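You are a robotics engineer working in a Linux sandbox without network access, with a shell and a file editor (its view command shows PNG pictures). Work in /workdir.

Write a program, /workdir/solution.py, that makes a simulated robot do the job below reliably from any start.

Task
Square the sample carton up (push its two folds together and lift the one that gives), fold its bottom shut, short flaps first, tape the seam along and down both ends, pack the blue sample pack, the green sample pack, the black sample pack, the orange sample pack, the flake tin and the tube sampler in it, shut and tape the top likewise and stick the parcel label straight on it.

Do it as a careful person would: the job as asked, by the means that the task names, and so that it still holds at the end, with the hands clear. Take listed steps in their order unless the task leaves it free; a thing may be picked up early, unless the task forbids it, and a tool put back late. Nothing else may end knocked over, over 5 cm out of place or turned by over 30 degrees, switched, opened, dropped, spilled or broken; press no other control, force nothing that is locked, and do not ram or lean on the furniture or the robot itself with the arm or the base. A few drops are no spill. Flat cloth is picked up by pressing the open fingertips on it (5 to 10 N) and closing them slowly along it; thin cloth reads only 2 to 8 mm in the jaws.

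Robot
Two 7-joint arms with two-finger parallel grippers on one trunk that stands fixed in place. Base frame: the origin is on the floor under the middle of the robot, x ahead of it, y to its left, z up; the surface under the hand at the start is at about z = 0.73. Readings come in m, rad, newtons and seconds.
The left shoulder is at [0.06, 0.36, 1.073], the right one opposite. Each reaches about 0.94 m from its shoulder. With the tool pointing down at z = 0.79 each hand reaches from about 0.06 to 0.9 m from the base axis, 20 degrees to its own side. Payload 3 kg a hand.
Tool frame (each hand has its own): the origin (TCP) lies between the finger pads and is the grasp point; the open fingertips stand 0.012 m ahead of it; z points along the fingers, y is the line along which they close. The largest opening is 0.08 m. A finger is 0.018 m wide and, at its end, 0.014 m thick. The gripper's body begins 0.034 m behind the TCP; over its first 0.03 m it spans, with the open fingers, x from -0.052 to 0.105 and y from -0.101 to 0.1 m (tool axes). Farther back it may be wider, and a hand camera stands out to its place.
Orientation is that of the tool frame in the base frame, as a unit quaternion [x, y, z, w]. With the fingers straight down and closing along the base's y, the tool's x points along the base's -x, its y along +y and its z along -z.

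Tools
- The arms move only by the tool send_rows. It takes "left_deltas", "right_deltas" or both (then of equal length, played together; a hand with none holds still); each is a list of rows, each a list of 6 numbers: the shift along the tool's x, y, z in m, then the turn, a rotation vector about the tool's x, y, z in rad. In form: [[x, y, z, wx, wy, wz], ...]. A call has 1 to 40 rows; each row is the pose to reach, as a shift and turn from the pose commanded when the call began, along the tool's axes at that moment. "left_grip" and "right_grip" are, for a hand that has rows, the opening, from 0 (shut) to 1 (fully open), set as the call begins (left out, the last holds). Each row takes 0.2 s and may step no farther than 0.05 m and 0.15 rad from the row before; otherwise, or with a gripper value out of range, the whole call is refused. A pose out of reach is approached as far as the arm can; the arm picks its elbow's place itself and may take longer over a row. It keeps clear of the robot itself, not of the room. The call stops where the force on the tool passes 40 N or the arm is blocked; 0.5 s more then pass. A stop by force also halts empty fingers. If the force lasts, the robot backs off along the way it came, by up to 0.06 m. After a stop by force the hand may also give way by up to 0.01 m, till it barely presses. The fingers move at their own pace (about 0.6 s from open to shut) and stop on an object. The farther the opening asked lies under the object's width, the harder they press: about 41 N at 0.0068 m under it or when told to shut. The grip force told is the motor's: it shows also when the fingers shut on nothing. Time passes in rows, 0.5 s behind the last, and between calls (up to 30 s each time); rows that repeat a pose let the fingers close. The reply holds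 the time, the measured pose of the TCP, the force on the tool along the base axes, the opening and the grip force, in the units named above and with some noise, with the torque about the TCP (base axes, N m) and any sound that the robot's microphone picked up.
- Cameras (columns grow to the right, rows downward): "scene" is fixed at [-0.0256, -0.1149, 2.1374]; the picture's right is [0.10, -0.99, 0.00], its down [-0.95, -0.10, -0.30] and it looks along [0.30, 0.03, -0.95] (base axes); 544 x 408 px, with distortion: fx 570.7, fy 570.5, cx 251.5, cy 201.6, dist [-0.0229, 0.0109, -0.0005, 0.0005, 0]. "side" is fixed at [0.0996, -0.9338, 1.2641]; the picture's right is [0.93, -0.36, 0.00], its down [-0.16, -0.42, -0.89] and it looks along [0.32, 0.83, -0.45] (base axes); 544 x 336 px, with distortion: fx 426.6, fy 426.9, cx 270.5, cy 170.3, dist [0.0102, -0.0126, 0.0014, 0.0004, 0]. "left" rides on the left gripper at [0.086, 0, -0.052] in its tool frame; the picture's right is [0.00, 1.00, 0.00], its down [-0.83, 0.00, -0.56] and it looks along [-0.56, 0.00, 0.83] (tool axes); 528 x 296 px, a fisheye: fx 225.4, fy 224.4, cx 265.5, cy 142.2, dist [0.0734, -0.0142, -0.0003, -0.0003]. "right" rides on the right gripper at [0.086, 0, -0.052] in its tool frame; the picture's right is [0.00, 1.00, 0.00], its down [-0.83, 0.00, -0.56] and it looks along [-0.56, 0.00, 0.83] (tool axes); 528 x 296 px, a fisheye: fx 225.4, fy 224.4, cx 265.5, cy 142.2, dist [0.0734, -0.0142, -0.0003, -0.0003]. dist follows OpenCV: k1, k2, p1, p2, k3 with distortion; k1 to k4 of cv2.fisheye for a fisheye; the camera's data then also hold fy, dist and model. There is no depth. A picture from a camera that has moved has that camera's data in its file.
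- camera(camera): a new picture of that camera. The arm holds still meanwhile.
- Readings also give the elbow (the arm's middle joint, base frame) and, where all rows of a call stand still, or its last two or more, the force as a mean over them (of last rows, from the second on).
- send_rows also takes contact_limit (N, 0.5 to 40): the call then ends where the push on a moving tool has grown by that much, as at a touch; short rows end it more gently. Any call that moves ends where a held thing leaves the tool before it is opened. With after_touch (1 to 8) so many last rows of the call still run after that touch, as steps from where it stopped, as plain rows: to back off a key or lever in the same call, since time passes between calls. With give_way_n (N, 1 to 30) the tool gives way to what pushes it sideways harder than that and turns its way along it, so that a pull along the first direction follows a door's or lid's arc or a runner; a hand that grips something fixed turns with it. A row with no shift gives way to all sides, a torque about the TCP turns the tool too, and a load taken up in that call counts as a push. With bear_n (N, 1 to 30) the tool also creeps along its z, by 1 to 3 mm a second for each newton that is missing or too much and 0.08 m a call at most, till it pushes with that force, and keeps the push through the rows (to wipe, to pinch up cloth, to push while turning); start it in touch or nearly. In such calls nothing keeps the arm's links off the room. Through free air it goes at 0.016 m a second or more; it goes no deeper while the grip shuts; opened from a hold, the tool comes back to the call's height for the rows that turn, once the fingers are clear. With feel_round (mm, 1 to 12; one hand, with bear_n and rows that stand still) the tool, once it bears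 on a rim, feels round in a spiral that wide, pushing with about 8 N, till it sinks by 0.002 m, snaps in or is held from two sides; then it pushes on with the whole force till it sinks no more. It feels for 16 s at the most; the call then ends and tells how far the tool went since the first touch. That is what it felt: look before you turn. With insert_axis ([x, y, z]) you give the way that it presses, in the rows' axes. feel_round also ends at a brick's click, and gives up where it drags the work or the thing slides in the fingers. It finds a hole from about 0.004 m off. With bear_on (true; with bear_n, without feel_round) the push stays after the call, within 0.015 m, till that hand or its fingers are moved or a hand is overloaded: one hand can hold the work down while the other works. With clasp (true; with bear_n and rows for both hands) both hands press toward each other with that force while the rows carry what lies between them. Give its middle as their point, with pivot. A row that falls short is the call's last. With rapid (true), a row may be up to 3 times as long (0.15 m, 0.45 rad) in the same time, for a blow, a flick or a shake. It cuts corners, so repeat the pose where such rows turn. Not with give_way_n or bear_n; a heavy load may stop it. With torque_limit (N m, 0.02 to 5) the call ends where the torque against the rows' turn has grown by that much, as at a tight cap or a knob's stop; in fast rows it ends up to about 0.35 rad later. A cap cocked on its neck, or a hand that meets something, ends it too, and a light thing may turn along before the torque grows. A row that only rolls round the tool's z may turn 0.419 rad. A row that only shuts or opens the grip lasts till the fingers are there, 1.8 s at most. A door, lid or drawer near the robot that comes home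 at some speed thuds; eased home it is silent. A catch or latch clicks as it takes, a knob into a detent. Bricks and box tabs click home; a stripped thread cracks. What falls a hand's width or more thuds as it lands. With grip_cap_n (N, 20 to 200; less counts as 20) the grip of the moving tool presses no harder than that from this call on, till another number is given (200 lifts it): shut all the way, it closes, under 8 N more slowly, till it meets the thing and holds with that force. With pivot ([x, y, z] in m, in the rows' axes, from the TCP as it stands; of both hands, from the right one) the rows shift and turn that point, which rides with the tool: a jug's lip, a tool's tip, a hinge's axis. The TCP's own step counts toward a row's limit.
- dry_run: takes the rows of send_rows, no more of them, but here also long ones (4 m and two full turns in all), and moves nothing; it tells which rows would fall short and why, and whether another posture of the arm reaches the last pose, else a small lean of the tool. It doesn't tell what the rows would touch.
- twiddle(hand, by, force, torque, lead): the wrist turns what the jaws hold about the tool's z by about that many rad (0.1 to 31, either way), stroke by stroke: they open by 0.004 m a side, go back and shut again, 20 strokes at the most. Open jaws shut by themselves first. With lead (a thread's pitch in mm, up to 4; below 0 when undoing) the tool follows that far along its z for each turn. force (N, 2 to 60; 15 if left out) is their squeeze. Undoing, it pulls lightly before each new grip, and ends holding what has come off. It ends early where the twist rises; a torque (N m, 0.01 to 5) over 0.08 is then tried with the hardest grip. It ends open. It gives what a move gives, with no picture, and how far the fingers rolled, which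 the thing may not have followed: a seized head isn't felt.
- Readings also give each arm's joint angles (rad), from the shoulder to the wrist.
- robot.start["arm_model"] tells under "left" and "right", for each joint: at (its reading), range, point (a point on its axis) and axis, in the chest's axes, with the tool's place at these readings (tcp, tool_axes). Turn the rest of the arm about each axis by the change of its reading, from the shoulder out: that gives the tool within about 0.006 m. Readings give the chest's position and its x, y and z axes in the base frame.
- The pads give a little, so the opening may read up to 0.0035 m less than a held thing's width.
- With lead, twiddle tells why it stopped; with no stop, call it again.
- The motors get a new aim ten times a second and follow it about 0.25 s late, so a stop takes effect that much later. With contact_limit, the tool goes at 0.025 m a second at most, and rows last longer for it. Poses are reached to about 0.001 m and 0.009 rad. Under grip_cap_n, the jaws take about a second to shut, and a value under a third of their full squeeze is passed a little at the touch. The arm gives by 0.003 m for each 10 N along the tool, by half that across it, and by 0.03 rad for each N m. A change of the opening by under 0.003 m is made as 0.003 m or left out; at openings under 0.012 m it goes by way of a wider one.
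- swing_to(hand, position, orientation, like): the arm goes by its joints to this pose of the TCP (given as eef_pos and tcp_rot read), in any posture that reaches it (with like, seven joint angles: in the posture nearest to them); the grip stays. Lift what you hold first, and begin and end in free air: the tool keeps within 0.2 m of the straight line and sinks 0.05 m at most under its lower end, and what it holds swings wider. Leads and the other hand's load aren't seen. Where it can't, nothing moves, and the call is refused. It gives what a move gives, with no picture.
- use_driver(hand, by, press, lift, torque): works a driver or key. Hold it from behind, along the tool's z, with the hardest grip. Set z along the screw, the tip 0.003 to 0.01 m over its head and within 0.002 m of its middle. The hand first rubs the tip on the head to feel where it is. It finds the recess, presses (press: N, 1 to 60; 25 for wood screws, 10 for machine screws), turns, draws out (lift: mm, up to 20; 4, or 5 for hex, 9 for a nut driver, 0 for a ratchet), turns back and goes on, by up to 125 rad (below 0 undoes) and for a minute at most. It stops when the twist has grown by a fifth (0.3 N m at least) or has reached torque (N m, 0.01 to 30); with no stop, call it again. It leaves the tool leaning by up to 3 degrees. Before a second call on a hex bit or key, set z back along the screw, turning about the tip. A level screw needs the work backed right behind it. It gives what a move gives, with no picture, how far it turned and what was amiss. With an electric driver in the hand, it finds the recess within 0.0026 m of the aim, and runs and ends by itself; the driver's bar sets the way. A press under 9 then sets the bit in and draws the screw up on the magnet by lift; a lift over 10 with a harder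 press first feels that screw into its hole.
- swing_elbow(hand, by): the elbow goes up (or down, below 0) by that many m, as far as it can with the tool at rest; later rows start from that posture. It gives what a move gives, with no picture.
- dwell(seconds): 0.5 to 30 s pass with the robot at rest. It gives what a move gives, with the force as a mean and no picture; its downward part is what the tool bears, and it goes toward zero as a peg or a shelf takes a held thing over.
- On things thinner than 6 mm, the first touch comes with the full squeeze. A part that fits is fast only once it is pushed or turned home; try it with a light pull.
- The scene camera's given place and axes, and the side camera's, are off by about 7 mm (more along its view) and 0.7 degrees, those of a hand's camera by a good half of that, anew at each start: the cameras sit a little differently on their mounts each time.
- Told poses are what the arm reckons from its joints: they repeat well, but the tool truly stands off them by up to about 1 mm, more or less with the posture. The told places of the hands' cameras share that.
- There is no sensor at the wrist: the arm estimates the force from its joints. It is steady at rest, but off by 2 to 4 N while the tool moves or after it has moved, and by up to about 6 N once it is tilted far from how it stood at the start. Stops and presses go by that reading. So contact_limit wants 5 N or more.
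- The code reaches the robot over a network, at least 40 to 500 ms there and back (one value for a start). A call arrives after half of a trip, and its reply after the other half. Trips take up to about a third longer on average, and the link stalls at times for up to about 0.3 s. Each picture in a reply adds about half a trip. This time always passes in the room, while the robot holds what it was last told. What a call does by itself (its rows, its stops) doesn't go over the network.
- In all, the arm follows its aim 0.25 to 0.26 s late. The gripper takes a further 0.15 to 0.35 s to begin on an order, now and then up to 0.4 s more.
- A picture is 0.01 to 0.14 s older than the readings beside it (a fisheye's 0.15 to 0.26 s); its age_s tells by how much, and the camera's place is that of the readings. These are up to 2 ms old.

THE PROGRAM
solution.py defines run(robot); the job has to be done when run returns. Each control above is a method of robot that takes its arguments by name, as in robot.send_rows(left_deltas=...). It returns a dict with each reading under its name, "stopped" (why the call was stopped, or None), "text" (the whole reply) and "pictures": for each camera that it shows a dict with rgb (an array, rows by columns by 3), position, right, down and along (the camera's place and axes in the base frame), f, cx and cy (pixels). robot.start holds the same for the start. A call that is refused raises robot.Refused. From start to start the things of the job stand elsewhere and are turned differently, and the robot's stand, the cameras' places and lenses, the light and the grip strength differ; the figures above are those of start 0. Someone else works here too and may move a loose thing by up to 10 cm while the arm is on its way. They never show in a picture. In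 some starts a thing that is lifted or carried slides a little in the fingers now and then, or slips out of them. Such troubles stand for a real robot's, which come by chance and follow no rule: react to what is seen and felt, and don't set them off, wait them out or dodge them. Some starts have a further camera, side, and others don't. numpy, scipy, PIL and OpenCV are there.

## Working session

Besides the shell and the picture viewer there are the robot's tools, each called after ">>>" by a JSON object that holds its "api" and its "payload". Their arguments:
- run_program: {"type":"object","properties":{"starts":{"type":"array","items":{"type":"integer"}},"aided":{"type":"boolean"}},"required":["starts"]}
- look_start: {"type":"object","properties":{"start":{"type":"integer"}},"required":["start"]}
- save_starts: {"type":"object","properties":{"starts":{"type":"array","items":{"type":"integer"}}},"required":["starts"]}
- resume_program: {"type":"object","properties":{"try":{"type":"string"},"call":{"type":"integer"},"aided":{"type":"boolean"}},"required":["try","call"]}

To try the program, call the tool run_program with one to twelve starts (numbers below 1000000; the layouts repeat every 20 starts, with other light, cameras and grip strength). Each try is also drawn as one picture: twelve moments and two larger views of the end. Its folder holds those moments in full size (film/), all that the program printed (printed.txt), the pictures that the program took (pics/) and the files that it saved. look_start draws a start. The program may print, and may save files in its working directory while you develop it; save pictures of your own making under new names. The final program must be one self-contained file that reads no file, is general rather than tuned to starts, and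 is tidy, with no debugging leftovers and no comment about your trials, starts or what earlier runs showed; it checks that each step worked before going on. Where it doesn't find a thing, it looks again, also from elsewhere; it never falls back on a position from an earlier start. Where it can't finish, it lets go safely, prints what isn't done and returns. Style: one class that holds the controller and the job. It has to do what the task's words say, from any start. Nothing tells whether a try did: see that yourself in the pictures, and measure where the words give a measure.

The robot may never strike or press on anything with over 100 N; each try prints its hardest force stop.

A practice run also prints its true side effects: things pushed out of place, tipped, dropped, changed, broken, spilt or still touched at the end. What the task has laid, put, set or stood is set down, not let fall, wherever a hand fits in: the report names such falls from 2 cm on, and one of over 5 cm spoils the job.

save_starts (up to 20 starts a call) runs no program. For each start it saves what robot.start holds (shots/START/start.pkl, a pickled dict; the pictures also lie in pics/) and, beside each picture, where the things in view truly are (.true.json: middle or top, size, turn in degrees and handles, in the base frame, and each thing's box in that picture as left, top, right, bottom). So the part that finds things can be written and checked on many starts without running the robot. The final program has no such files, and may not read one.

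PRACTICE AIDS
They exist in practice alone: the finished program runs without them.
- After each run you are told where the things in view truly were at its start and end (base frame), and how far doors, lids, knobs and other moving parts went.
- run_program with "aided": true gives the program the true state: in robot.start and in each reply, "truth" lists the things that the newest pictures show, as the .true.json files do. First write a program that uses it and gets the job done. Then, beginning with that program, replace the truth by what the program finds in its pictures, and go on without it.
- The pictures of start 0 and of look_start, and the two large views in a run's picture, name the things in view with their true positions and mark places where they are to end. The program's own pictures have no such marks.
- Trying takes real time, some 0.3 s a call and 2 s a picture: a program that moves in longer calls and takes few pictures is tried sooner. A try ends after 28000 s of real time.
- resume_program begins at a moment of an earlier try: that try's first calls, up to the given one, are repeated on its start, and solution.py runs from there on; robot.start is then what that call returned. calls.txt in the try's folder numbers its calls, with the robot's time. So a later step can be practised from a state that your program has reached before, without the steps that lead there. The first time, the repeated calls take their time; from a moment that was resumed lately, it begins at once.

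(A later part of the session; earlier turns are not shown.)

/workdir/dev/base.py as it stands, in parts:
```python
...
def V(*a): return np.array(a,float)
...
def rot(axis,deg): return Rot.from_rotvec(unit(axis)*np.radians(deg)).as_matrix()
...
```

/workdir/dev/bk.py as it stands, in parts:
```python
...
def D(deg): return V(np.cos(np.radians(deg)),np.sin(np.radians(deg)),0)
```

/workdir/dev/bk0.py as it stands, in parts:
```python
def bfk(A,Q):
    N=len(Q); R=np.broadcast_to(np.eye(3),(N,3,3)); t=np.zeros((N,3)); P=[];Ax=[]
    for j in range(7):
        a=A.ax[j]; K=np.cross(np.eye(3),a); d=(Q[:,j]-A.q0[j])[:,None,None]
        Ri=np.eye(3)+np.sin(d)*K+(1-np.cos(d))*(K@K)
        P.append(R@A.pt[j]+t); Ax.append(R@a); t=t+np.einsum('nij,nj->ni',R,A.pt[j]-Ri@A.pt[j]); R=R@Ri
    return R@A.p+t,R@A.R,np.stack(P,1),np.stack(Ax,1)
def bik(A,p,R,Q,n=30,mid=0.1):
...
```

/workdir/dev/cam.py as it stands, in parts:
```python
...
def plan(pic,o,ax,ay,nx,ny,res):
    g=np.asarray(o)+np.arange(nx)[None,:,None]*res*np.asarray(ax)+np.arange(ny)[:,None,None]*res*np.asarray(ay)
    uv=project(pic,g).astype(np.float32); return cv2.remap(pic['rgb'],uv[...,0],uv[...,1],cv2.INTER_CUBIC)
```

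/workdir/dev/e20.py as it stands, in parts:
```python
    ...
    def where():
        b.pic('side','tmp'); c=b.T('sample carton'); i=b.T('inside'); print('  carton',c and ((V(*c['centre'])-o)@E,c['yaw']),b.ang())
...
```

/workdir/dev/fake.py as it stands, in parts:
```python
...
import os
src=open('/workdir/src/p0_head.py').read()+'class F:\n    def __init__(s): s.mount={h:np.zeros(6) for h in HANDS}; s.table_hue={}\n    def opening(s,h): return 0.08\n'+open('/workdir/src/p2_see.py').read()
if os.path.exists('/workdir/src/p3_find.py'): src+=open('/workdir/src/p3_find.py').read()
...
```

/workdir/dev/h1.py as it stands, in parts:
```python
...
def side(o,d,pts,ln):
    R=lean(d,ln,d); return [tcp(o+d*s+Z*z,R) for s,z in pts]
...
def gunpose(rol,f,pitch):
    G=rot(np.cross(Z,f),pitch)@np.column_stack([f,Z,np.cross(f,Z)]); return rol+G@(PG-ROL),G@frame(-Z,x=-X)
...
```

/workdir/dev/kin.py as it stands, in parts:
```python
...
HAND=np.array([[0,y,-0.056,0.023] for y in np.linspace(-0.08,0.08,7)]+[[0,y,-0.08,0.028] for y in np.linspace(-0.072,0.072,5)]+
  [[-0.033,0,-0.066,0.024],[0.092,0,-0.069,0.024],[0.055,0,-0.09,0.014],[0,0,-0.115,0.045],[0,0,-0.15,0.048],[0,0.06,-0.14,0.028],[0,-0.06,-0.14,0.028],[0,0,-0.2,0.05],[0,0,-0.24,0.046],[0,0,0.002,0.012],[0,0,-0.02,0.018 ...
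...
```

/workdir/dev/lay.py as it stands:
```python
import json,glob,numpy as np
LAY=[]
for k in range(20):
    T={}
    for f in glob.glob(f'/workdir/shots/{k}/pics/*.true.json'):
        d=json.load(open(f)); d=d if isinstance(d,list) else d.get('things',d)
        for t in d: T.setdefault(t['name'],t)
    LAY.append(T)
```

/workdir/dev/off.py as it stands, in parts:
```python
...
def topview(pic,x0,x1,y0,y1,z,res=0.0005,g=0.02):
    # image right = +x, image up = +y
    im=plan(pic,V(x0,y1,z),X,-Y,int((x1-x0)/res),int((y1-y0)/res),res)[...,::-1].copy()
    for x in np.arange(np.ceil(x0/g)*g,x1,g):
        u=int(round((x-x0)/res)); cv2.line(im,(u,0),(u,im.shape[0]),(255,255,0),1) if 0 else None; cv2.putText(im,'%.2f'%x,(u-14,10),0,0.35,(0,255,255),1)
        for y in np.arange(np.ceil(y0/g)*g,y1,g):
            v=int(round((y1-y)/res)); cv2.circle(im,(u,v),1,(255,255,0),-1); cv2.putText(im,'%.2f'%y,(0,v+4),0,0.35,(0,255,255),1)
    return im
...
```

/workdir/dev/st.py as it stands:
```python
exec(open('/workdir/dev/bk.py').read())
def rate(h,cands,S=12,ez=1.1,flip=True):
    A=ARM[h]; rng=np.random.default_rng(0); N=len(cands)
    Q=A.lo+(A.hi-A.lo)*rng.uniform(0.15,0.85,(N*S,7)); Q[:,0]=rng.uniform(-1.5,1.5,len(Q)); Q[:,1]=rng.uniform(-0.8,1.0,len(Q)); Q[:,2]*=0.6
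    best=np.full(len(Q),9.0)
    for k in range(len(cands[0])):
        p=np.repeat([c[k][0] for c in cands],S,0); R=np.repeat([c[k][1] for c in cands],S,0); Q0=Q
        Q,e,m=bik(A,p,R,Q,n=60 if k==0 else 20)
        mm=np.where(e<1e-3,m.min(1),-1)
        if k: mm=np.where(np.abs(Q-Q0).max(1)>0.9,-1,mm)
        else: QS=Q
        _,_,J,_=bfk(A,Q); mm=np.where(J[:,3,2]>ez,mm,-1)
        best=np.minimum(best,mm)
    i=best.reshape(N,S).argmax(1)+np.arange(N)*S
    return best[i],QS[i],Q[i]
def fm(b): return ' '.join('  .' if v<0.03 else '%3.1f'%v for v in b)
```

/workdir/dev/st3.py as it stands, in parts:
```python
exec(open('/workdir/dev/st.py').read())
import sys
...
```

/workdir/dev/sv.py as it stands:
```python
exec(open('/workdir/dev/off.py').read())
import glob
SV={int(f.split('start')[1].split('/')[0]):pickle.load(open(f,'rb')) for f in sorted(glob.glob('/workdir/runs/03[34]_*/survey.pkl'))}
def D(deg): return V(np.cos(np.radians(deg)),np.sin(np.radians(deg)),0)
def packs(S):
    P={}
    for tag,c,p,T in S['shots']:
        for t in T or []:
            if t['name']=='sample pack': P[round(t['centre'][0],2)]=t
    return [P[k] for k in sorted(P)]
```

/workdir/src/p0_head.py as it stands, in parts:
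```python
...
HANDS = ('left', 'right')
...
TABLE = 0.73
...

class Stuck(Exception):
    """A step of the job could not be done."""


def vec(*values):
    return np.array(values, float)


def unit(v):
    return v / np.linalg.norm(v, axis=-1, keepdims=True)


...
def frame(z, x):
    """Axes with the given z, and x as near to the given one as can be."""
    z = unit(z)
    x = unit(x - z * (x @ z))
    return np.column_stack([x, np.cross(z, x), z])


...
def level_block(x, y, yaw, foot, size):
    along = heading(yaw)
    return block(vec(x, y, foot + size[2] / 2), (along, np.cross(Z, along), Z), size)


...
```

```bash
cd /workdir/dev; python3 - <<'E'
exec(open('lay.py').read())
print([ (n,t) for n,t in LAY[0].items() if not n.startswith('sample carton ')])
def g(T,n):
    t=[v for k,v in T.items() if n in k]
    if not t: return '        --         '
    t=t[0]; c=t['handles'][0] if n=='gun' else t.get('centre',t.get('top'))
    return '%.3f %6.3f %4.0f |'%(c[0],c[1],t.get('yaw',0))
for k,T in enumerate(LAY):
    c=T['sample carton']
    print('%2d'%k,'%.3f %6.3f %4.0f |'%(*c['centre'][:2],c['yaw']),*[g(T,n) for n in('leaflet','board','gun','label','tin','tube')])
E
```

```text
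[('sample carton', {'name': 'sample carton', 'centre': [0.381, 0.001, 0.732], 'size': [0.23, 0.101, 0.004], 'yaw': -91.0, 'tilt': 0, 'foot_top_z': [0.73, 0.733]}), ('sample pack', {'name': 'sample pack', 'centre': [0.251, 0.193, 0.752], 'size': [0.056, 0.103, 0.023], 'yaw': -1.0, 'tilt': 0, 'foot_top_z': [0.741, 0.764], 'box': [165, 143, 191, 167]}), ('flake tin', {'name': 'flake tin', 'centre': [0.304, 0.314, 0.753], 'size': [0.056, 0.08, 0.024], 'yaw': -91.0, 'tilt': 0, 'foot_top_z': [0.741, 0.765], 'box': [173, 129, 202, 144]}), ('tube sampler', {'name': 'tube sampler', 'centre': [0.454, 0.313, 0.757], 'size': [0.045, 0.106, 0.033], 'yaw': -91.0, 'tilt': 0, 'foot_top_z': [0.741, 0.774], 'box': [216, 121, 252, 138]}), ('parcel label', {'name': 'parcel label', 'centre': [0.423, -0.515, 0.805], 'size': [0.076, 0.114, 0.0], 'yaw': -90.0, 'tilt': 0, 'foot_top_z': [0.804, 0.806], 'box': [323, 264, 414, 315]}), ('carton leaflet', {'name': 'carton leaflet', 'centre': [0.714, -0.033, 0.863], 'size': [0.42, 0.193, 0.265], 'yaw': -82.0, 'tilt': 0, 'foot_top_z': [0.73, 0.995], 'box': [291, 56, 454, 214]})]
 0 0.381  0.001  -91 | 0.714 -0.033  -82 |         --                  --          0.423 -0.515  -90 | 0.304  0.314  -91 | 0.454  0.313  -91 |
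 1 0.449  0.003  -93 |         --                  --                  --          0.390 -0.509  -98 | 0.358  0.326  -90 | 0.508  0.325  -90 |
 2 0.380  0.000  -90 | 0.716  0.093  -99 | 0.396  0.251  -88 | 0.296 -0.364    3 | 0.447 -0.512  -93 | 0.313  0.318  -88 | 0.463  0.324  -88 |
 3 0.492  0.034  -91 |         --          0.479  0.310  -93 | 0.402 -0.326    2 | 0.504 -0.466  -87 | 0.403  0.383  -93 | 0.552  0.376  -93 |
 4 0.516 -0.125  178 | 0.777  0.061  -93 | 0.437  0.252  -87 |         --          0.439 -0.508  -93 | 0.354  0.317  -87 | 0.503  0.326  -87 |
 5 0.396 -0.050  -84 | 0.697 -0.020  -87 |         --                  --          0.430 -0.560  -88 | 0.297  0.278  -88 | 0.447  0.283  -88 |
 6 0.462 -0.043  -86 |         --          0.482  0.212  -90 | 0.414 -0.408   -8 | 0.527 -0.570  -89 | 0.402  0.282  -90 | 0.552  0.282  -90 |
 7 0.489  0.108  -92 | 0.751 -0.001  -92 | 0.445  0.355  -90 |         --          0.508 -0.407  -93 | 0.365  0.425  -90 | 0.515  0.425  -90 |
 8 0.394 -0.003  -78 | 0.725  0.002  -77 | 0.381  0.272  -91 |         --          0.431 -0.507  -92 | 0.303  0.344  -91 | 0.453  0.340  -91 |
 9 0.627  0.044  -91 |         --                  --          0.578 -0.298   -6 | 0.656 -0.461  -94 | 0.567  0.373  -89 | 0.717  0.375  -89 |
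10 0.502  0.091  -89 |         --          0.490  0.348  -87 |         --          0.545 -0.420  -91 | 0.407  0.413  -87 | 0.556  0.422  -87 |
11 0.441  0.098  -83 |         --          0.430  0.360  -86 |         --          0.446 -0.411  -96 | 0.346  0.424  -86 | 0.495  0.434  -86 |
12 0.507  0.053 -103 |         --          0.476  0.313  -91 | 0.361 -0.298   -6 | 0.509 -0.457  -94 | 0.398  0.384  -91 | 0.548  0.381  -91 |
13 0.479  0.118  -85 | 0.803  0.048  -92 | 0.500  0.372  -92 |         --          0.500 -0.420  -90 | 0.423  0.445  -92 | 0.573  0.439  -92 |
14 0.430  0.050  -90 | 0.771  0.033  -97 | 0.429  0.298  -88 |         --          0.454 -0.454  -89 | 0.346  0.365  -88 | 0.496  0.370  -88 |
15 0.494  0.110  -89 |         --          0.495  0.356  -92 | 0.410 -0.249   -4 | 0.498 -0.411  -91 | 0.417  0.428  -92 | 0.567  0.424  -92 |
16 0.538  0.045  -84 |         --          0.535  0.308  -93 |         --          0.544 -0.460  -95 | 0.459  0.382  -93 | 0.609  0.374  -93 |
17 0.611  0.047  -71 |         --          0.638  0.312  -88 | 0.605 -0.303    0 | 0.680 -0.464  -91 | 0.556  0.379  -88 | 0.705  0.385  -88 |
18 0.580  0.100  -90 |         --          0.593  0.355  -85 | 0.507 -0.274    3 | 0.610 -0.413  -85 | 0.508  0.418  -85 | 0.657  0.430  -85 |
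19 0.524  0.113  -86 |         --          0.499  0.373  -89 |         --          0.518 -0.408  -89 | 0.417  0.441  -89 | 0.567  0.445  -89 |
```

```bash
cd /workdir/dev; cat > lay2.py <<'E'
exec(open('/workdir/dev/sv.py').read()); exec(open('/workdir/dev/lay.py').read())
import re
for k in range(20):
    for s,S in SV.items():
        if s%20==k:
            for n,t in S['truth'].items(): LAY[k].setdefault(n,t)
def thing(k,n):
    t=[v for m,v in LAY[k].items() if n in m]
    return t[0] if t else None
E
python3 - <<'E'
exec(open('/workdir/dev/lay2.py').read())
print(sorted(SV)); print({n for T in LAY for n in T if not n.startswith('sample carton ')})
for k,T in enumerate(LAY):
    c=T['sample carton']; l=thing(k,'leaflet'); b=thing(k,'board'); g=thing(k,'gun'); f=thing(k,'label'); tin=thing(k,'tin')
    r=V(*c['centre'][:2])
    def s(t,key='centre'):
        if not t: return '        --        |'
        p=t['handles'][0] if key=='h' else t.get('centre',t.get('top'))
        return '%6.3f %6.3f %4.0f |'%(*(V(*p[:2])-r),t['yaw'])
    print('%2d %.3f %6.3f %4.0f |'%(k,*r,c['yaw']),s(l),s(b),s(g,'h'),s(f),s(tin))
E
grep -h "leaflet" /workdir/runs/03[34]*/printed.txt | head -3; ls /workdir/runs/033_start*/ | head -20
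```

```text
[0, 4, 5, 8, 9, 12, 13, 17]
{'sample carton', 'parcel label', 'sample board', 'carton leaflet', 'flake tin', 'muslin', 'sample pack', 'tube sampler', 'filter flannel', 'label feeder', 'red tape gun'}
 0 0.381  0.001  -91 |  0.333 -0.034  -82 |  0.003  0.243  -91 | -0.112 -0.384    3 |  0.042 -0.516  -90 | -0.077  0.313  -91 |
 1 0.449  0.003  -93 |         --        |         --        |         --        | -0.059 -0.512  -98 | -0.091  0.323  -90 |
 2 0.380  0.000  -90 |  0.336  0.093  -99 |  0.016  0.251  -88 | -0.084 -0.364    3 |  0.067 -0.512  -93 | -0.067  0.318  -88 |
 3 0.492  0.034  -91 |         --        | -0.013  0.276  -93 | -0.090 -0.360    2 |  0.012 -0.500  -87 | -0.089  0.349  -93 |
 4 0.516 -0.125  178 |  0.261  0.186  -93 | -0.079  0.377  -87 | -0.191 -0.219    2 | -0.077 -0.383  -93 | -0.162  0.442  -87 |
 5 0.396 -0.050  -84 |  0.301  0.030  -87 | -0.017  0.261  -88 | -0.093 -0.377    1 |  0.034 -0.510  -88 | -0.099  0.328  -88 |
 6 0.462 -0.043  -86 |         --        |  0.020  0.255  -90 | -0.048 -0.365   -8 |  0.065 -0.527  -89 | -0.060  0.325  -90 |
 7 0.489  0.108  -92 |  0.262 -0.109  -92 | -0.044  0.247  -90 |         --        |  0.019 -0.515  -93 | -0.124  0.317  -90 |
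 8 0.394 -0.003  -78 |  0.331  0.005  -77 | -0.013  0.275  -91 | -0.127 -0.337  -10 |  0.037 -0.504  -92 | -0.091  0.347  -91 |
 9 0.627  0.044  -91 |         --        |  0.021  0.260  -89 | -0.049 -0.342   -6 |  0.029 -0.505  -94 | -0.060  0.329  -89 |
10 0.502  0.091  -89 |         --        | -0.012  0.257  -87 |         --        |  0.043 -0.511  -91 | -0.095  0.322  -87 |
11 0.441  0.098  -83 |         --        | -0.011  0.262  -86 |         --        |  0.005 -0.509  -96 | -0.095  0.326  -86 |
12 0.507  0.053 -103 |         --        | -0.031  0.260  -91 | -0.146 -0.351   -6 |  0.002 -0.510  -94 | -0.109  0.331  -91 |
13 0.479  0.118  -85 |  0.324 -0.070  -92 |  0.021  0.254  -92 | -0.091 -0.402    1 |  0.021 -0.538  -90 | -0.056  0.327  -92 |
14 0.430  0.050  -90 |  0.341 -0.017  -97 | -0.001  0.248  -88 |         --        |  0.024 -0.504  -89 | -0.084  0.315  -88 |
15 0.494  0.110  -89 |         --        |  0.001  0.246  -92 | -0.084 -0.359   -4 |  0.004 -0.521  -91 | -0.077  0.318  -92 |
16 0.538  0.045  -84 |         --        | -0.003  0.263  -93 |         --        |  0.006 -0.505  -95 | -0.079  0.337  -93 |
17 0.611  0.047  -71 |         --        |  0.027  0.265  -88 | -0.006 -0.350    0 |  0.069 -0.511  -91 | -0.055  0.332  -88 |
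18 0.580  0.100  -90 |         --        |  0.013  0.255  -85 | -0.073 -0.374    3 |  0.030 -0.513  -85 | -0.072  0.318  -85 |
19 0.524  0.113  -86 |         --        | -0.025  0.260  -89 |         --        | -0.006 -0.521  -89 | -0.107  0.328  -89 |
/workdir/runs/033_start0/:
calls.txt
film
film.png
pics
printed.txt
solution.py
survey.pkl

/workdir/runs/033_start9/:
calls.txt
film
film.png
pics
printed.txt
solution.py
survey.pkl
```

```bash
cd /workdir/dev; cat > st4.py <<'E'
exec(open('/workdir/dev/lay2.py').read()); exec(open('/workdir/dev/st.py').read())
def bballs(A,Q):
    p,R,P,Ax=bfk(A,Q); H=p[:,None]+np.einsum('nij,kj->nki',R,HAND[:,:3]); w,e=P[:,5],P[:,3]
    k=P[:,4]-Ax[:,4]*((P[:,4]-P[:,3])*Ax[:,4]).sum(1,keepdims=True)*1
    k=P[:,3]+(P[:,4]-P[:,3])-Ax[:,4]*((P[:,4]-P[:,3])*Ax[:,4]).sum(1,keepdims=True)
    L=[w,w+Ax[:,5]*0.05,w-Ax[:,5]*0.05,e]+[w+(k-w)*t for t in (0.2,0.4,0.6,0.8,1)]
    return np.concatenate([H,np.stack(L,1)],1),np.r_[HAND[:,3],0.055,0.055,0.055,0.065,0.075,0.075,0.062,0.062,0.062]
def blk(c,yaw,size): a=D(yaw); return np.array([c,a,np.cross(Z,a),Z,V(*size)/2])
def obstacles(k):
    r=V(*LAY[k]['sample carton']['centre'][:2],0.73)
    if k==4: r=V(0.437,0,0.73)
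    l=thing(k,'leaflet') or dict(centre=r+V(0.28,0,0),yaw=-90); f=D(l['yaw']+90); c=V(*l['centre'][:2],0.8625)-f*0.048; up=unit(f*0.0965+Z*0.265)
    B=[np.array([c,D(l['yaw']),np.cross(up,D(l['yaw'])),up,V(0.21,0.005,0.141)])]
    b=thing(k,'board') or dict(centre=r+V(-0.01,0.255,0),yaw=-90); bc=V(*(b.get('centre') or b.get('top'))[:2],0.73) if not isinstance(b.get('centre'),np.ndarray) else b['centre']
    B.append(blk(bc+Z*0.02,b['yaw'],(0.22,0.33,0.04)))
    g=thing(k,'gun') or dict(handles=[r+V(-0.085,-0.36,0)],yaw=0); h=V(*g['handles'][0][:2],0.756); ex=D(g['yaw']); ey=np.cross(Z,ex)
    B.append(blk(h+ex*0.13+ey*0.026,g['yaw'],(0.11,0.11,0.056))); B.append(blk(h+ex*0.09,g['yaw'],(0.3,0.04,0.05)))
    f=thing(k,'label'); B.append(blk(V(*f['centre'][:2],0.7675)+X*0.02,0,(0.14,0.12,0.075)))
    B.append(blk(V(0.6,0,0.63),0,(2,3,0.2)))
    return np.array(B),bc,h
def clear(C,r,B):
    d=np.abs(np.einsum('bij,nkbj->nkbi',B[:,1:4],C[:,:,None]-B[:,0]))-B[:,4]
    return (np.linalg.norm(np.maximum(d,0),axis=3)-r[:,None]).min(1)
def chain(h,cands,B,S=8):
    A=ARM[h]; rng=np.random.default_rng(0); N=len(cands)
    Q=A.lo+(A.hi-A.lo)*rng.uniform(0.15,0.85,(N*S,7)); Q[:,0]=rng.uniform(-1.5,1.5,len(Q)); Q[:,1]=rng.uniform(-0.8,1.0,len(Q)); Q[:,2]*=0.6
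    best=np.full(len(Q),9.0); cl=np.full((len(Q),len(B)),9.0); Cs=[]
    for k in range(len(cands[0])):
        p=np.repeat([c[k][0] for c in cands],S,0); R=np.repeat([c[k][1] for c in cands],S,0); Q0=Q
        Q,e,m=bik(A,p,R,Q,n=50 if k==0 else 16)
        mm=np.where(e<1e-3,m.min(1),-1)
        if k: mm=np.where(np.abs(Q-Q0).max(1)>1.0,-1,mm)
        C,r=bballs(A,Q); mm=np.where(C[:,-6,2]>1.05,mm,-1); Cs.append(C)
        best=np.minimum(best,mm); cl=np.minimum(cl,clear(C,r,B))
    i=(np.minimum(best,0.3)+0.1*C[:,-6,2]).reshape(N,S).argmax(1)+np.arange(N)*S
    return best[i],cl[i],np.array(Cs)[:,i],r
def pair(l,r,B):
    a,b=chain('left',l,B),chain('right',r,B)
    g=(np.linalg.norm(a[2][:,:,:,None]-b[2][:,:,None],axis=4)-a[3][:,None]-b[3]).min((0,2,3))
    return np.minimum(a[0],b[0]),np.minimum(a[1],b[1]),g
def flaps(o,ps,sg):
    e=D(ps)*sg; n=D(ps+90)*sg
    m=unit(e+n)
    return side(o,n,[(0.055,0.11),(0.055,0.062),(0.135,-0.01),(0.135,0.13)],20)+side(o,m,[(0.15,0.14)],15)+side(o,e,[(0.15,0.14),(0.14,0.055),(0.074,-0.036),(0.14,0.14)],15)+side(o,m,[(0.15,0.14)],15)+side(o,n,[(0.17,0.035)],0)+side(o,n,[(0.045,0.01)],30)
PT=[(0.145,-0.06,89),(0.131,0.01,85),(0.05,0.013,70),(-0.04,0.013,55),(-0.125,0.013,42),(-0.135,-0.06,42),(-0.131,-0.06,51)]
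def strk(o,ps): return [gunpose(o+D(ps)*s+Z*z,D(ps),pt) for s,z,pt in PT]
def clasp(W,az0,az1,half,sg,dirn,cs):
    out=[]
    for t in range(0,181,15):
        w=np.clip((t-0)/45,0,1)*np.clip((180-t)/45,0,1); ax=D(az0+(az1-az0)*w); be=np.radians(35*np.clip((90-t)/60,-1,1))
        r=rot(ax,dirn*t)@Z; R=frame(-(sg*ax*np.cos(be)+r*np.sin(be)),x=cs*(sg*ax*np.sin(be)-r*np.cos(be)))
        z=np.interp(t,[0,30,60,135,165,180],[0.13,0.185,0.2,0.18,0.11,0.052])
        out.append((W+Z*z+sg*ax*(half+0.015),R))
    return out
def row(tag,m,c,g=None): print('   %-12s'%tag,' '.join('   .      ' if a<0.03 else '%3.1f %3.0f%s%s'%(a,min(99,1000*b.min()),'lbggft'[b.argmin()],'  ' if g is None or g[i]>0.005 else '! ') for i,(a,b) in enumerate(zip(m,c))))
if __name__=='__main__':
  PS=[15,25,35,45,55,70,90]
  for k in (0,5,7,9):
    B,bc,h=obstacles(k); W=V(max(0.41,bc[0]-0.075),min(h[1]+0.29,bc[1]-0.27),0.73); print(k,W,'          '.join(map(str,PS)))
    for z in (0.9115,0.834):
        o=V(*W[:2],z)
        row('flaps',*pair([flaps(o,p,1) for p in PS],[flaps(o,p,-1) for p in PS],B))
        row('stroke',*chain('right',[strk(o,p) for p in PS],B)[:2])
    for kind,off,half in(('n',90,0.083),('e',0,0.118)):
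      for dirn,cs in((1,1),(1,-1),(-1,1),(-1,-1)):
        row(f'clasp {kind}{dirn}{cs}',*pair(*[[clasp(W,p+off,95,half,sg,dirn,cs) for p in PS] for sg in(1,-1)],B))
E
time python3 st4.py
```

```text
0 [ 0.41  -0.093  0.73 ] 15          25          35          45          55          70          90
   flaps           .          .          .          .          .          .       0.3  13l  
   stroke          .          .       0.1  15l   0.3   4l   0.5   1l   0.8   1l   0.6  18l  
   flaps           .          .          .          .          .          .          .      
   stroke          .          .       0.1 -18l   0.3 -36l   0.5 -46l   0.8 -45l   0.7 -15l  
   clasp n11    0.2  12g   0.1  21g      .          .          .          .          .      
   clasp n1-1      .          .          .          .          .          .          .      
   clasp n-11      .          .          .          .          .          .          .      
   clasp n-1-1  0.2 -10g   0.1  -8t      .          .          .          .          .      
   clasp e11       .          .          .          .          .       0.1  -9g   0.2 -15g  
   clasp e1-1      .          .          .          .          .          .          .      
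   clasp e-11      .          .          .          .          .          .          .      
   clasp e-1-1     .          .          .          .          .       0.1 -24b   0.2 -24b  
5 [ 0.41  -0.137  0.73 ] 15          25          35          45          55          70          90
   flaps           .          .          .          .          .          .       0.2  -4l  
   stroke          .       0.1  20l   0.2   1l   0.3  -1l   0.5  -0l   0.8  -1l   0.6  15l  
   flaps           .          .          .          .          .          .          .      
   stroke          .       0.1 -21l   0.2 -44l   0.4 -44l   0.5 -39l   0.8 -46l   0.7 -18l  
   clasp n11    0.2  17g   0.1  21g      .          .          .          .          .      
   clasp n1-1      .          .          .          .          .          .          .      
   clasp n-11      .          .          .          .          .          .          .      
   clasp n-1-1  0.1 -18g   0.0  -8t      .          .          .          .          .      
   clasp e11       .          .          .          .          .       0.1   9g   0.2 -15g  
   clasp e1-1      .          .          .          .          .          .          .      
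   clasp e-11      .          .          .          .          .          .          .      
   clasp e-1-1     .          .          .          .          .       0.1 -10b   0.2 -24b  
7 [0.41  0.038 0.73 ] 15          25          35          45          55          70          90
   flaps           .          .          .       0.1  99l   0.1  80l      .          .      
   stroke          .          .       0.1  25l   0.3  18l   0.5  16l   0.6  27l      .      
   flaps           .          .          .          .          .          .          .      
   stroke          .          .       0.1  -5l   0.3 -15l   0.5 -17l   0.4  -3l      .      
   clasp n11    0.2  20g   0.1  21g   0.1  32g      .          .          .          .      
   clasp n1-1      .          .          .          .          .          .          .      
   clasp n-11      .          .          .          .          .          .          .      
   clasp n-1-1  0.1 -17b   0.1  -8t   0.1  -8t      .          .          .          .      
   clasp e11       .          .          .          .          .       0.2   2b   0.2  -1b  
   clasp e1-1      .          .          .          .          .          .          .      
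   clasp e-11      .          .          .          .          .          .          .      
   clasp e-1-1     .          .          .          .          .       0.1 -24b   0.1 -24b  
9 [ 0.573 -0.008  0.73 ] 15          25          35          45          55          70          90
   flaps           .       0.5  81l      .          .       0.5  77l   0.5  48l      .      
   stroke       0.3  54l   0.4  38l      .          .          .          .          .      
   flaps           .          .          .          .       0.5  50l   0.5  22l      .      
   stroke       0.3  24l   0.4   9l      .          .          .          .          .      
   clasp n11    0.7  18b   0.6  26g   0.3  34b      .          .          .          .      
   clasp n1-1      .          .          .          .          .          .          .      
   clasp n-11      .          .          .          .          .          .          .      
   clasp n-1-1  0.7 -24b   0.6 -13b   0.3  -8t   0.1  -8t      .          .          .      
   clasp e11       .          .          .          .       0.4  17b   0.6   0b   0.6  -1b  
   clasp e1-1      .          .          .          .          .          .          .      
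   clasp e-11      .          .          .          .          .          .          .      
   clasp e-1-1     .          .          .       0.1  -8t   0.4 -19b   0.6 -24b   0.6 -24b  
real	0m20.135s
user	0m19.741s
sys	0m0.167s
```

```bash
cd /workdir/dev; cat > /tmp/a.py <<'E'
exec(open('/workdir/dev/lay2.py').read())
ims=[]
for k in (0,5,8,13,4,9):
    p=[p for tag,c,p,_ in SV[k]['shots'] if c=='scene'][0]
    im=topview(p,0.1,1.05,-0.9,0.8,0.73,res=0.0028,g=0.1); cv2.putText(im,str(k),(40,40),0,1,(0,0,255),2); ims.append(im)
cv2.imwrite('/workdir/v/a.png',np.vstack([np.hstack(ims[:3]),np.hstack(ims[3:])]))
E
python3 /tmp/a.py
```

```text
(no output)
```

View /workdir/v/a.png

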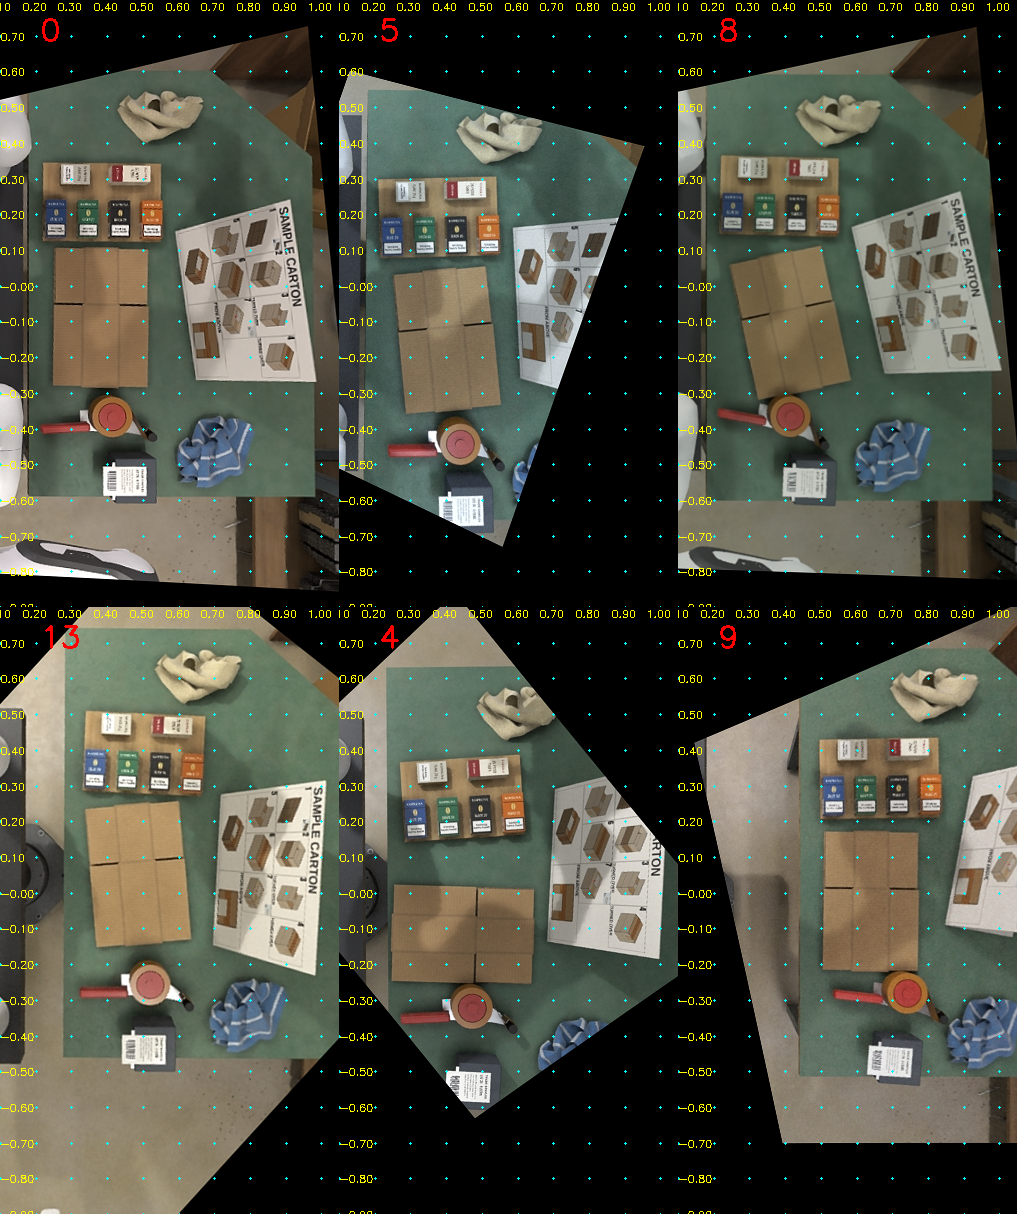

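```bash
cd /workdir; grep -hE "^\[?-?[0-9.]+, .*, .*, .*, .*, .*, " runs/*/printed.txt | cut -c1-140 | head -40; head -5 runs/040_start6/calls.txt | cut -c1-300; python3 - <<'E'
import pickle,glob,numpy as np
np.set_printoptions(precision=2,suppress=True,linewidth=200)
from scipy.spatial.transform import Rotation as R
seen=set()
for f in sorted(glob.glob('/workdir/runs/0[123]*/p_*.pkl'))[::7]:
    r=pickle.load(open(f,'rb'))['read']
    for h in('left','right'):
        k=(h,tuple(np.round(r[h+'_joint angles'],0)))
        if k in seen: continue
        seen.add(k); M=R.from_quat(r[h+'_tcp_rot']).as_matrix()
        print(f[14:17],h[0],np.array(r[h+'_eef_pos']),'z',M[:,2],'x',M[:,0],'q',np.array(r[h+'_joint angles']),'el',np.array(r[h+'_elbow']))
E
```

```text
[-0.17, 0.3, -0.51] [0.243, -0.003, -0.234, 2.625, 1.578, 1.559, -0.267]
[-1.868, -0.627, 1.887, 2.145, 1.314, 2.423, -0.175]
[1.67, -0.829, -0.492, 3.032, -1.515, 1.204, 0.546]
[0.571, 0.337, 0.846, 2.901, -1.815, 1.812, 1.497]
[0.049, 0.986, 0.571, 0.846, 1.009, 1.918, 1.421]
[-0.621, 0.082, 0.197, 2.609, 1.927, 0.215, -0.738]
[-0.834, 1.361, 1.29, 2.571, -2.545, 0.565, 1.805] [-0.284, 0.761, 0.539, 1.599, 0.049, 1.688, -1.941]
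[-0.857, 1.442, 1.175, 2.532, -2.649, 0.562, 1.761] [-0.264, 0.899, 0.562, 1.515, -0.009, 1.649, -1.902]
1 3.2 s send_rows
2 4.8 s send_rows
3 6.9 s send_rows
4 8.1 s send_rows
5 10.1 s send_rows
010 l [0.42 0.12 1.02] z [ 0.  0. -1.] x [-1.  0. -0.] q [ 0.23 -0.3   0.35  2.52  0.13  0.91  0.49] el [0.04 0.34 1.4 ]
010 r [ 0.4  -0.07  1.11] z [-0.    0.86 -0.5 ] x [ 0.   -0.5  -0.86] q [ 1.47 -0.84 -0.9   2.75  0.59  0.4  -1.51] el [ 0.1  -0.57  1.32]
011 l [0.45 0.38 0.95] z [ 0.01 -0.14 -0.99] x [-0.06  0.99 -0.14] q [-0.52 -0.28  0.44  2.71  0.39  0.73 -1.9 ] el [0.06 0.32 1.4 ]
011 r [ 0.56 -0.09  0.96] z [-0.58 -0.03 -0.81] x [ 0.05 -1.   -0.  ] q [ 2.69 -0.97 -1.93  1.57 -0.48  1.7  -0.75] el [ 0.34 -0.41  1.23]
012 r [ 0.54 -0.09  1.01] z [ 0.    0.01 -1.  ] x [ 0.05 -1.   -0.01] q [ 0.68  0.07 -0.17  2.14  0.02  0.93 -1.13] el [ 0.15 -0.31  1.38]
015 r [ 0.52 -0.12  1.05] z [ 0. -0. -1.] x [-0.71 -0.7  -0.  ] q [ 0.64 -0.06 -0.15  2.19 -0.01  1.01 -0.29] el [ 0.12 -0.33  1.39]
016 l [ 0.43 -0.01  0.97] z [ 0.36 -0.35 -0.86] x [-0.61  0.61 -0.5 ] q [-0.66 -0.33  1.59  2.51  1.15  0.23 -0.85] el [0.03 0.23 1.37]
016 r [ 0.5  -0.08  0.93] z [ 0.  0. -1.] x [ 0.71 -0.71  0.  ] q [ 0.7   0.12 -0.14  2.33  0.02  0.69 -1.81] el [ 0.16 -0.29  1.38]
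017 l [ 0.53 -0.    0.9 ] z [-0.18 -0.19 -0.97] x [ 0.68  0.68 -0.26] q [-0.12  0.52  0.77  2.03 -0.13  0.78 -1.68] el [0.27 0.33 1.32]
017 r [ 0.42 -0.11  0.9 ] z [ 0.19  0.19 -0.96] x [-0.68 -0.68 -0.26] q [ 0.46 -0.04  0.19  2.77  0.29  0.16 -0.42] el [ 0.11 -0.32  1.39]
019 l [ 0.53 -0.    0.95] z [-0.18 -0.18 -0.97] x [ 0.68  0.68 -0.26] q [-0.18  0.41  0.83  2.01 -0.05  0.89 -1.71] el [0.24 0.33 1.34]
021 l [0.39 0.02 1.06] z [ 0.36 -0.34 -0.87] x [-0.64  0.59 -0.5 ] q [-0.07 -0.57  0.93  2.62  0.89  0.49 -0.57] el [-0.07  0.29  1.36]
021 r [ 0.42 -0.4   1.  ] z [ 0.  0. -1.] x [-1.  0.  0.] q [-0.09 -0.48 -0.02  2.75 -0.02  0.87 -0.1 ] el [-0.01 -0.36  1.39]
022 l [ 0.41 -0.12  0.93] z [ 0.18  0.19 -0.97] x [-0.66 -0.71 -0.26] q [-0.99 -1.04  1.77  1.93  0.85  1.14  1.28] el [-0.03  0.08  1.22]
022 r [0.59 0.07 1.05] z [-0.74  0.68  0.  ] x [0.03 0.03 1.  ] q [0.04 0.95 0.54 1.21 0.99 1.77 1.13] el [ 0.36 -0.31  1.2 ]
024 l [0.5  0.09 0.99] z [ 0.51 -0.42 -0.75] x [ 0.17  0.9  -0.4 ] q [ 0.41  0.   -0.08  2.63 -0.94 -0.3  -0.29] el [0.14 0.33 1.39]
024 r [ 0.31 -0.26  1.03] z [-0.74  0.67 -0.  ] x [-0.61 -0.68  0.4 ] q [-0.61  0.06  0.45  2.49  0.65  2.05 -0.79] el [ 0.16 -0.39  1.38]
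027 l [0.36 0.15 1.01] z [ 0.27 -0.23 -0.93] x [-0.67 -0.75 -0.01] q [ 0.62 -0.67 -0.02  2.99  0.06  0.46  1.4 ] el [-0.04  0.44  1.37]
027 r [0.57 0.02 1.03] z [-0.75  0.66 -0.  ] x [0.01 0.02 1.  ] q [0.01 0.84 0.43 1.39 1.   1.85 0.99] el [ 0.35 -0.32  1.23]
030 l [0.45 0.2  1.04] z [ 0.38 -0.32 -0.87] x [-0.64 -0.77 -0.  ] q [-0.28 -0.65  0.7   2.77  1.06  0.63  0.47] el [-0.06  0.27  1.36]
030 r [ 0.45 -0.57  0.83] z [ 0.54 -0.01 -0.84] x [ 0.    1.   -0.01] q [-0.6   0.22  0.17  2.51  2.1   0.22 -0.94] el [ 0.19 -0.43  1.36]
031 r [ 0.48 -0.57  0.84] z [ 0.53  0.   -0.85] x [-0.  1. -0.] q [-0.64  0.23  0.25  2.47  2.    0.17 -0.8 ] el [ 0.19 -0.43  1.36]
032 l [ 0.33 -0.01  1.  ] z [ 0.48 -0.42 -0.77] x [-0.58  0.5  -0.64] q [ 0.31 -0.31  0.89  2.81  0.86 -0.13 -0.35] el [-0.01  0.31  1.39]
032 r [ 0.4  -0.13  0.94] z [ 0.33  0.38 -0.86] x [-0.75  0.66 -0.  ] q [-0.08 -0.31  0.88  2.79  1.53  0.24  0.09] el [ 0.02 -0.29  1.39]
036 l [ 0.39 -0.05  0.82] z [ 0.3  -0.74 -0.61] x [-0.76  0.2  -0.62] q [-0.72  1.46  1.13  2.35 -2.7   0.49  1.81] el [0.35 0.51 1.07]
036 r [ 0.54 -0.17  0.82] z [-0.77  0.2  -0.61] x [ 0.3  -0.73 -0.61] q [-0.26  0.89  0.58  1.64  0.01  1.53 -1.88] el [ 0.35 -0.39  1.22]
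038 r [ 0.45 -0.18  0.93] z [-0.25  0.22 -0.94] x [-0.66 -0.75 -0.  ] q [-0.21 -0.04  0.55  2.5   0.41  0.9  -0.81] el [ 0.12 -0.33  1.39]
038 r [ 0.44 -0.19  0.93] z [-0.01 -0.   -1.  ] x [-0.66 -0.76  0.01] q [-0.37 -0.22  0.81  2.67  0.26  0.65 -0.63] el [ 0.07 -0.3   1.39]
039 l [ 0.39 -0.05  0.88] z [ 0.3  -0.73 -0.62] x [-0.76  0.2  -0.61] q [ 0.03  0.34  0.82  2.36  2.74  0.31 -2.49] el [0.22 0.29 1.35]
039 r [ 0.54 -0.18  0.88] z [-0.76  0.2  -0.61] x [ 0.3  -0.73 -0.61] q [ 0.01  0.66  0.24  1.69  0.25  1.63 -2.04] el [ 0.32 -0.34  1.27]
```

```bash
cd /workdir
cat > src/p1_move.py <<'E'
class Packer:
    """The controller of the two arms, and the job that they do."""

    def __init__(self, robot):
        self.robot = robot
        self.reading = dict(robot.start)
        self.aim = {hand: self.pose(hand) for hand in HANDS}
        chest, axes = np.array(robot.start['chest position']), np.array(robot.start['chest axes'])
        self.arms = {hand: dict(at=np.array(model['at']), range=np.array(model['range']),
                                point=chest + model['point'] @ axes, axis=unit(model['axis'] @ axes),
                                tcp=chest + model['tcp'] @ axes, tool=(model['tool_axes'] @ axes).T)
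                     for hand, model in robot.start['arm_model'].items() if hand in HANDS}
        self.mount = {hand: np.zeros(6) for hand in HANDS}
        self.table_hue = {}
        self.things = {'table': level_block(0.6, 0, 0, TABLE - 0.1, (2, 3, 0.1))[None]}
        self.places = {}

    # ------------------------------------------------------------------ readings

    def pose(self, hand):
        return vec(*self.reading[hand + '_eef_pos']), Rotation.from_quat(self.reading[hand + '_tcp_rot']).as_matrix()

    def force(self, hand):
        return vec(*self.reading[hand + '_ft_force'])

    def opening(self, hand):
        return self.reading[hand + '_opening']

    def joints(self, hand):
        return vec(*self.reading[hand + '_joint angles'])

    def call(self, control, **arguments):
        reply = getattr(self.robot, control)(**arguments)
        self.reading.update(reply)
        return reply

    # ------------------------------------------------------------------ planning

    def forward(self, hand, postures):
        """For each posture: the tool's place and axes, and a point on each joint's axis with that axis."""
        arm = self.arms[hand]
        turn, shift, points, lines = np.tile(np.eye(3), (len(postures), 1, 1)), np.zeros((len(postures), 3)), [], []
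        for point, axis, angle in zip(arm['point'], arm['axis'], (postures - arm['at']).T[..., None, None]):
            cross = np.cross(np.eye(3), axis)
            points.append(turn @ point + shift)
            lines.append(turn @ axis)
            turn = turn @ (np.eye(3) + np.sin(angle) * cross + (1 - np.cos(angle)) * (cross @ cross))
            shift = points[-1] - turn @ point
        return turn @ arm['tcp'] + shift, turn @ arm['tool'], np.stack(points, 1), np.stack(lines, 1)

    def solve(self, hand, places, axes, postures, rounds):
        """Postures near the given ones that reach the poses with the elbow up, and their room to the joints' ends."""
        low, high = self.arms[hand]['range'].T
        for remaining in range(rounds, 0, -1):
            at, turned, points, lines = self.forward(hand, postures)
            miss = np.c_[places - at, 0.15 * np.cross(turned, axes, axis=1).sum(2)]
            slopes = np.concatenate([np.cross(lines, at[:, None] - points), 0.3 * lines], 2)
            ease = -0.3 * ((2 * postures - low - high) / (high - low)) ** 7
            ease[:, :3] += np.cross(lines[:, :3], points[:, 3:4] - points[:, :3])[..., 2]
            ease *= remaining > 3
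            rest = miss[..., None] - slopes.transpose(0, 2, 1) @ ease[..., None]
            change = ease + (slopes @ np.linalg.solve(slopes.transpose(0, 2, 1) @ slopes + 1e-4 * np.eye(6), rest))[..., 0]
            change *= np.minimum(1, 0.4 / (np.abs(change).max(1, keepdims=True) + 1e-9))
            postures = np.clip(postures + change, low, high)
        reached = (np.linalg.norm(miss, axis=1) < 0.002) & ((turned * axes).sum((1, 2)) > 2.9)
        return postures, np.where(reached, np.minimum(postures - low, high - postures).min(1), -1)

    def balls(self, hand, postures):
        """Middles of the balls that fill the hand, the wrist and the forearm; the last is the elbow."""
        at, turned, points, lines = self.forward(hand, postures)
        wrist, forearm = points[:, 5], lines[:, 4] * ((points[:, 4] - points[:, 3]) * lines[:, 4]).sum(1, keepdims=True)
        links = [wrist + lines[:, 5] * aside for aside in (-0.05, 0, 0.05)]
        links += [wrist - forearm * part for part in (0.2, 0.4, 0.6, 0.8)] + [points[:, 3]]
        return np.concatenate([at[:, None] + HAND_BALLS[:, :3] @ turned.transpose(0, 2, 1), np.stack(links, 1)], 1)

    def rate(self, hand, ways, seeds=SEEDS):
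        """For each way of a hand: how much room it leaves, the posture to begin in, and the track of the balls."""
        blocks = np.concatenate(list(self.things.values()))
        postures, room, firsts, tracks = np.tile(seeds, (len(ways), 1)), np.inf, None, []
        for poses in zip(*ways):
            places, axes = (np.repeat(part, len(seeds), 0) for part in zip(*poses))
            postures, slack = self.solve(hand, places, axes, postures, 12 if tracks else 30)
            firsts = postures if firsts is None else firsts
            tracks.append(self.balls(hand, postures))
            beyond = np.abs(np.einsum('bij,nkbj->nkbi', blocks[:, 1:4], tracks[-1][:, :, None] - blocks[:, 0])) - blocks[:, 4]
            gap = (np.linalg.norm(np.maximum(beyond, 0), axis=3).min(2) - RADII).min(1)
            room = np.minimum.reduce([room + 0 * gap, np.where(slack < 0.02, -2, slack / 0.3), gap / 0.03 + 0.3,
                                      (tracks[-1][:, -1, 2] - 1.05) / 0.1])
        effort = np.abs(firsts - self.joints(hand)).sum(1)
        best = (np.minimum(room, 1) - 0.01 * effort).reshape(len(ways), -1).argmax(1) + np.arange(len(ways)) * len(seeds)
        return np.minimum(room[best], 1), firsts[best], np.array(tracks)[:, best]

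    def rate_plans(self, plans):
        """The room that each plan, a way for one hand or both, leaves to joints' ends, things and the other arm."""
        rated = {hand: self.rate(hand, [plan[hand] for plan in plans]) for hand in plans[0]}
        room = np.min([entry[0] for entry in rated.values()], 0)
        if len(rated) == 2:
            for left, right in zip(rated['left'][2], rated['right'][2]):
                gap = (np.linalg.norm(left[:, :, None] - right[:, None], axis=3) - RADII - RADII[:, None]).min((1, 2))
                room = np.minimum(room, gap / 0.03 + 0.5)
        return room, {hand: entry[1] for hand, entry in rated.items()}
E
cat > /tmp/head_add.py <<'E'
import re
s=open('/workdir/src/p0_head.py').read()
if 'HAND_BALLS' not in s:
    s=s.replace('''

class Stuck(Exception):
    """A step of the job could not be done."""
''','''
# Balls that fill the hand (tool frame and radius), then the radii of those in the wrist and forearm.
HAND_BALLS = np.array([[0, y, -0.057, 0.023] for y in np.linspace(-0.08, 0.08, 7)]
                      + [[0, y, -0.085, 0.028] for y in np.linspace(-0.072, 0.072, 5)]
                      + [[-0.033, 0, -0.066, 0.022], [0.092, 0, -0.069, 0.022], [0, 0, -0.14, 0.048], [0, 0, -0.2, 0.05]])
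RADII = np.r_[HAND_BALLS[:, 3], 0.052, 0.055, 0.052, 0.07, 0.07, 0.062, 0.062, 0.065]
SEEDS = np.array([[0, 0.2, 0, 2.2, twist, 1, roll] for twist in (-1.5, 0, 1.5) for roll in (-2.6, -0.8, 1)])
''')
    open('/workdir/src/p0_head.py','w').write(s)
E
python3 /tmp/head_add.py; sed -n 20,35p src/p0_head.py
```

```text
         ('green sample pack', PACK, (-0.42, -0.11)),
         ('black sample pack', PACK, None),
         ('orange sample pack', PACK, (0.72, -0.62)),
         ('flake tin', (0.08, 0.056, 0.024), WHITE_HUE),
         ('tube sampler', (0.106, 0.045, 0.033), WHITE_HUE))

# Tool frame: the fingertips' lead over the TCP, the hand camera's place and line of sight.
TIP = 0.012
EYE, SIGHT = np.array([0.086, 0.0, -0.052]), np.array([-0.56, 0.0, 0.828])

# Balls that fill the hand (tool frame and radius), then the radii of those in the wrist and forearm.
HAND_BALLS = np.array([[0, y, -0.057, 0.023] for y in np.linspace(-0.08, 0.08, 7)]
                      + [[0, y, -0.085, 0.028] for y in np.linspace(-0.072, 0.072, 5)]
                      + [[-0.033, 0, -0.066, 0.022], [0.092, 0, -0.069, 0.022], [0, 0, -0.14, 0.048], [0, 0, -0.2, 0.05]])
RADII = np.r_[HAND_BALLS[:, 3], 0.052, 0.055, 0.052, 0.07, 0.07, 0.062, 0.062, 0.065]
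SEEDS = np.array([[0, 0.2, 0, 2.2, twist, 1, roll] for twist in (-1.5, 0, 1.5) for roll in (-2.6, -0.8, 1)])
```

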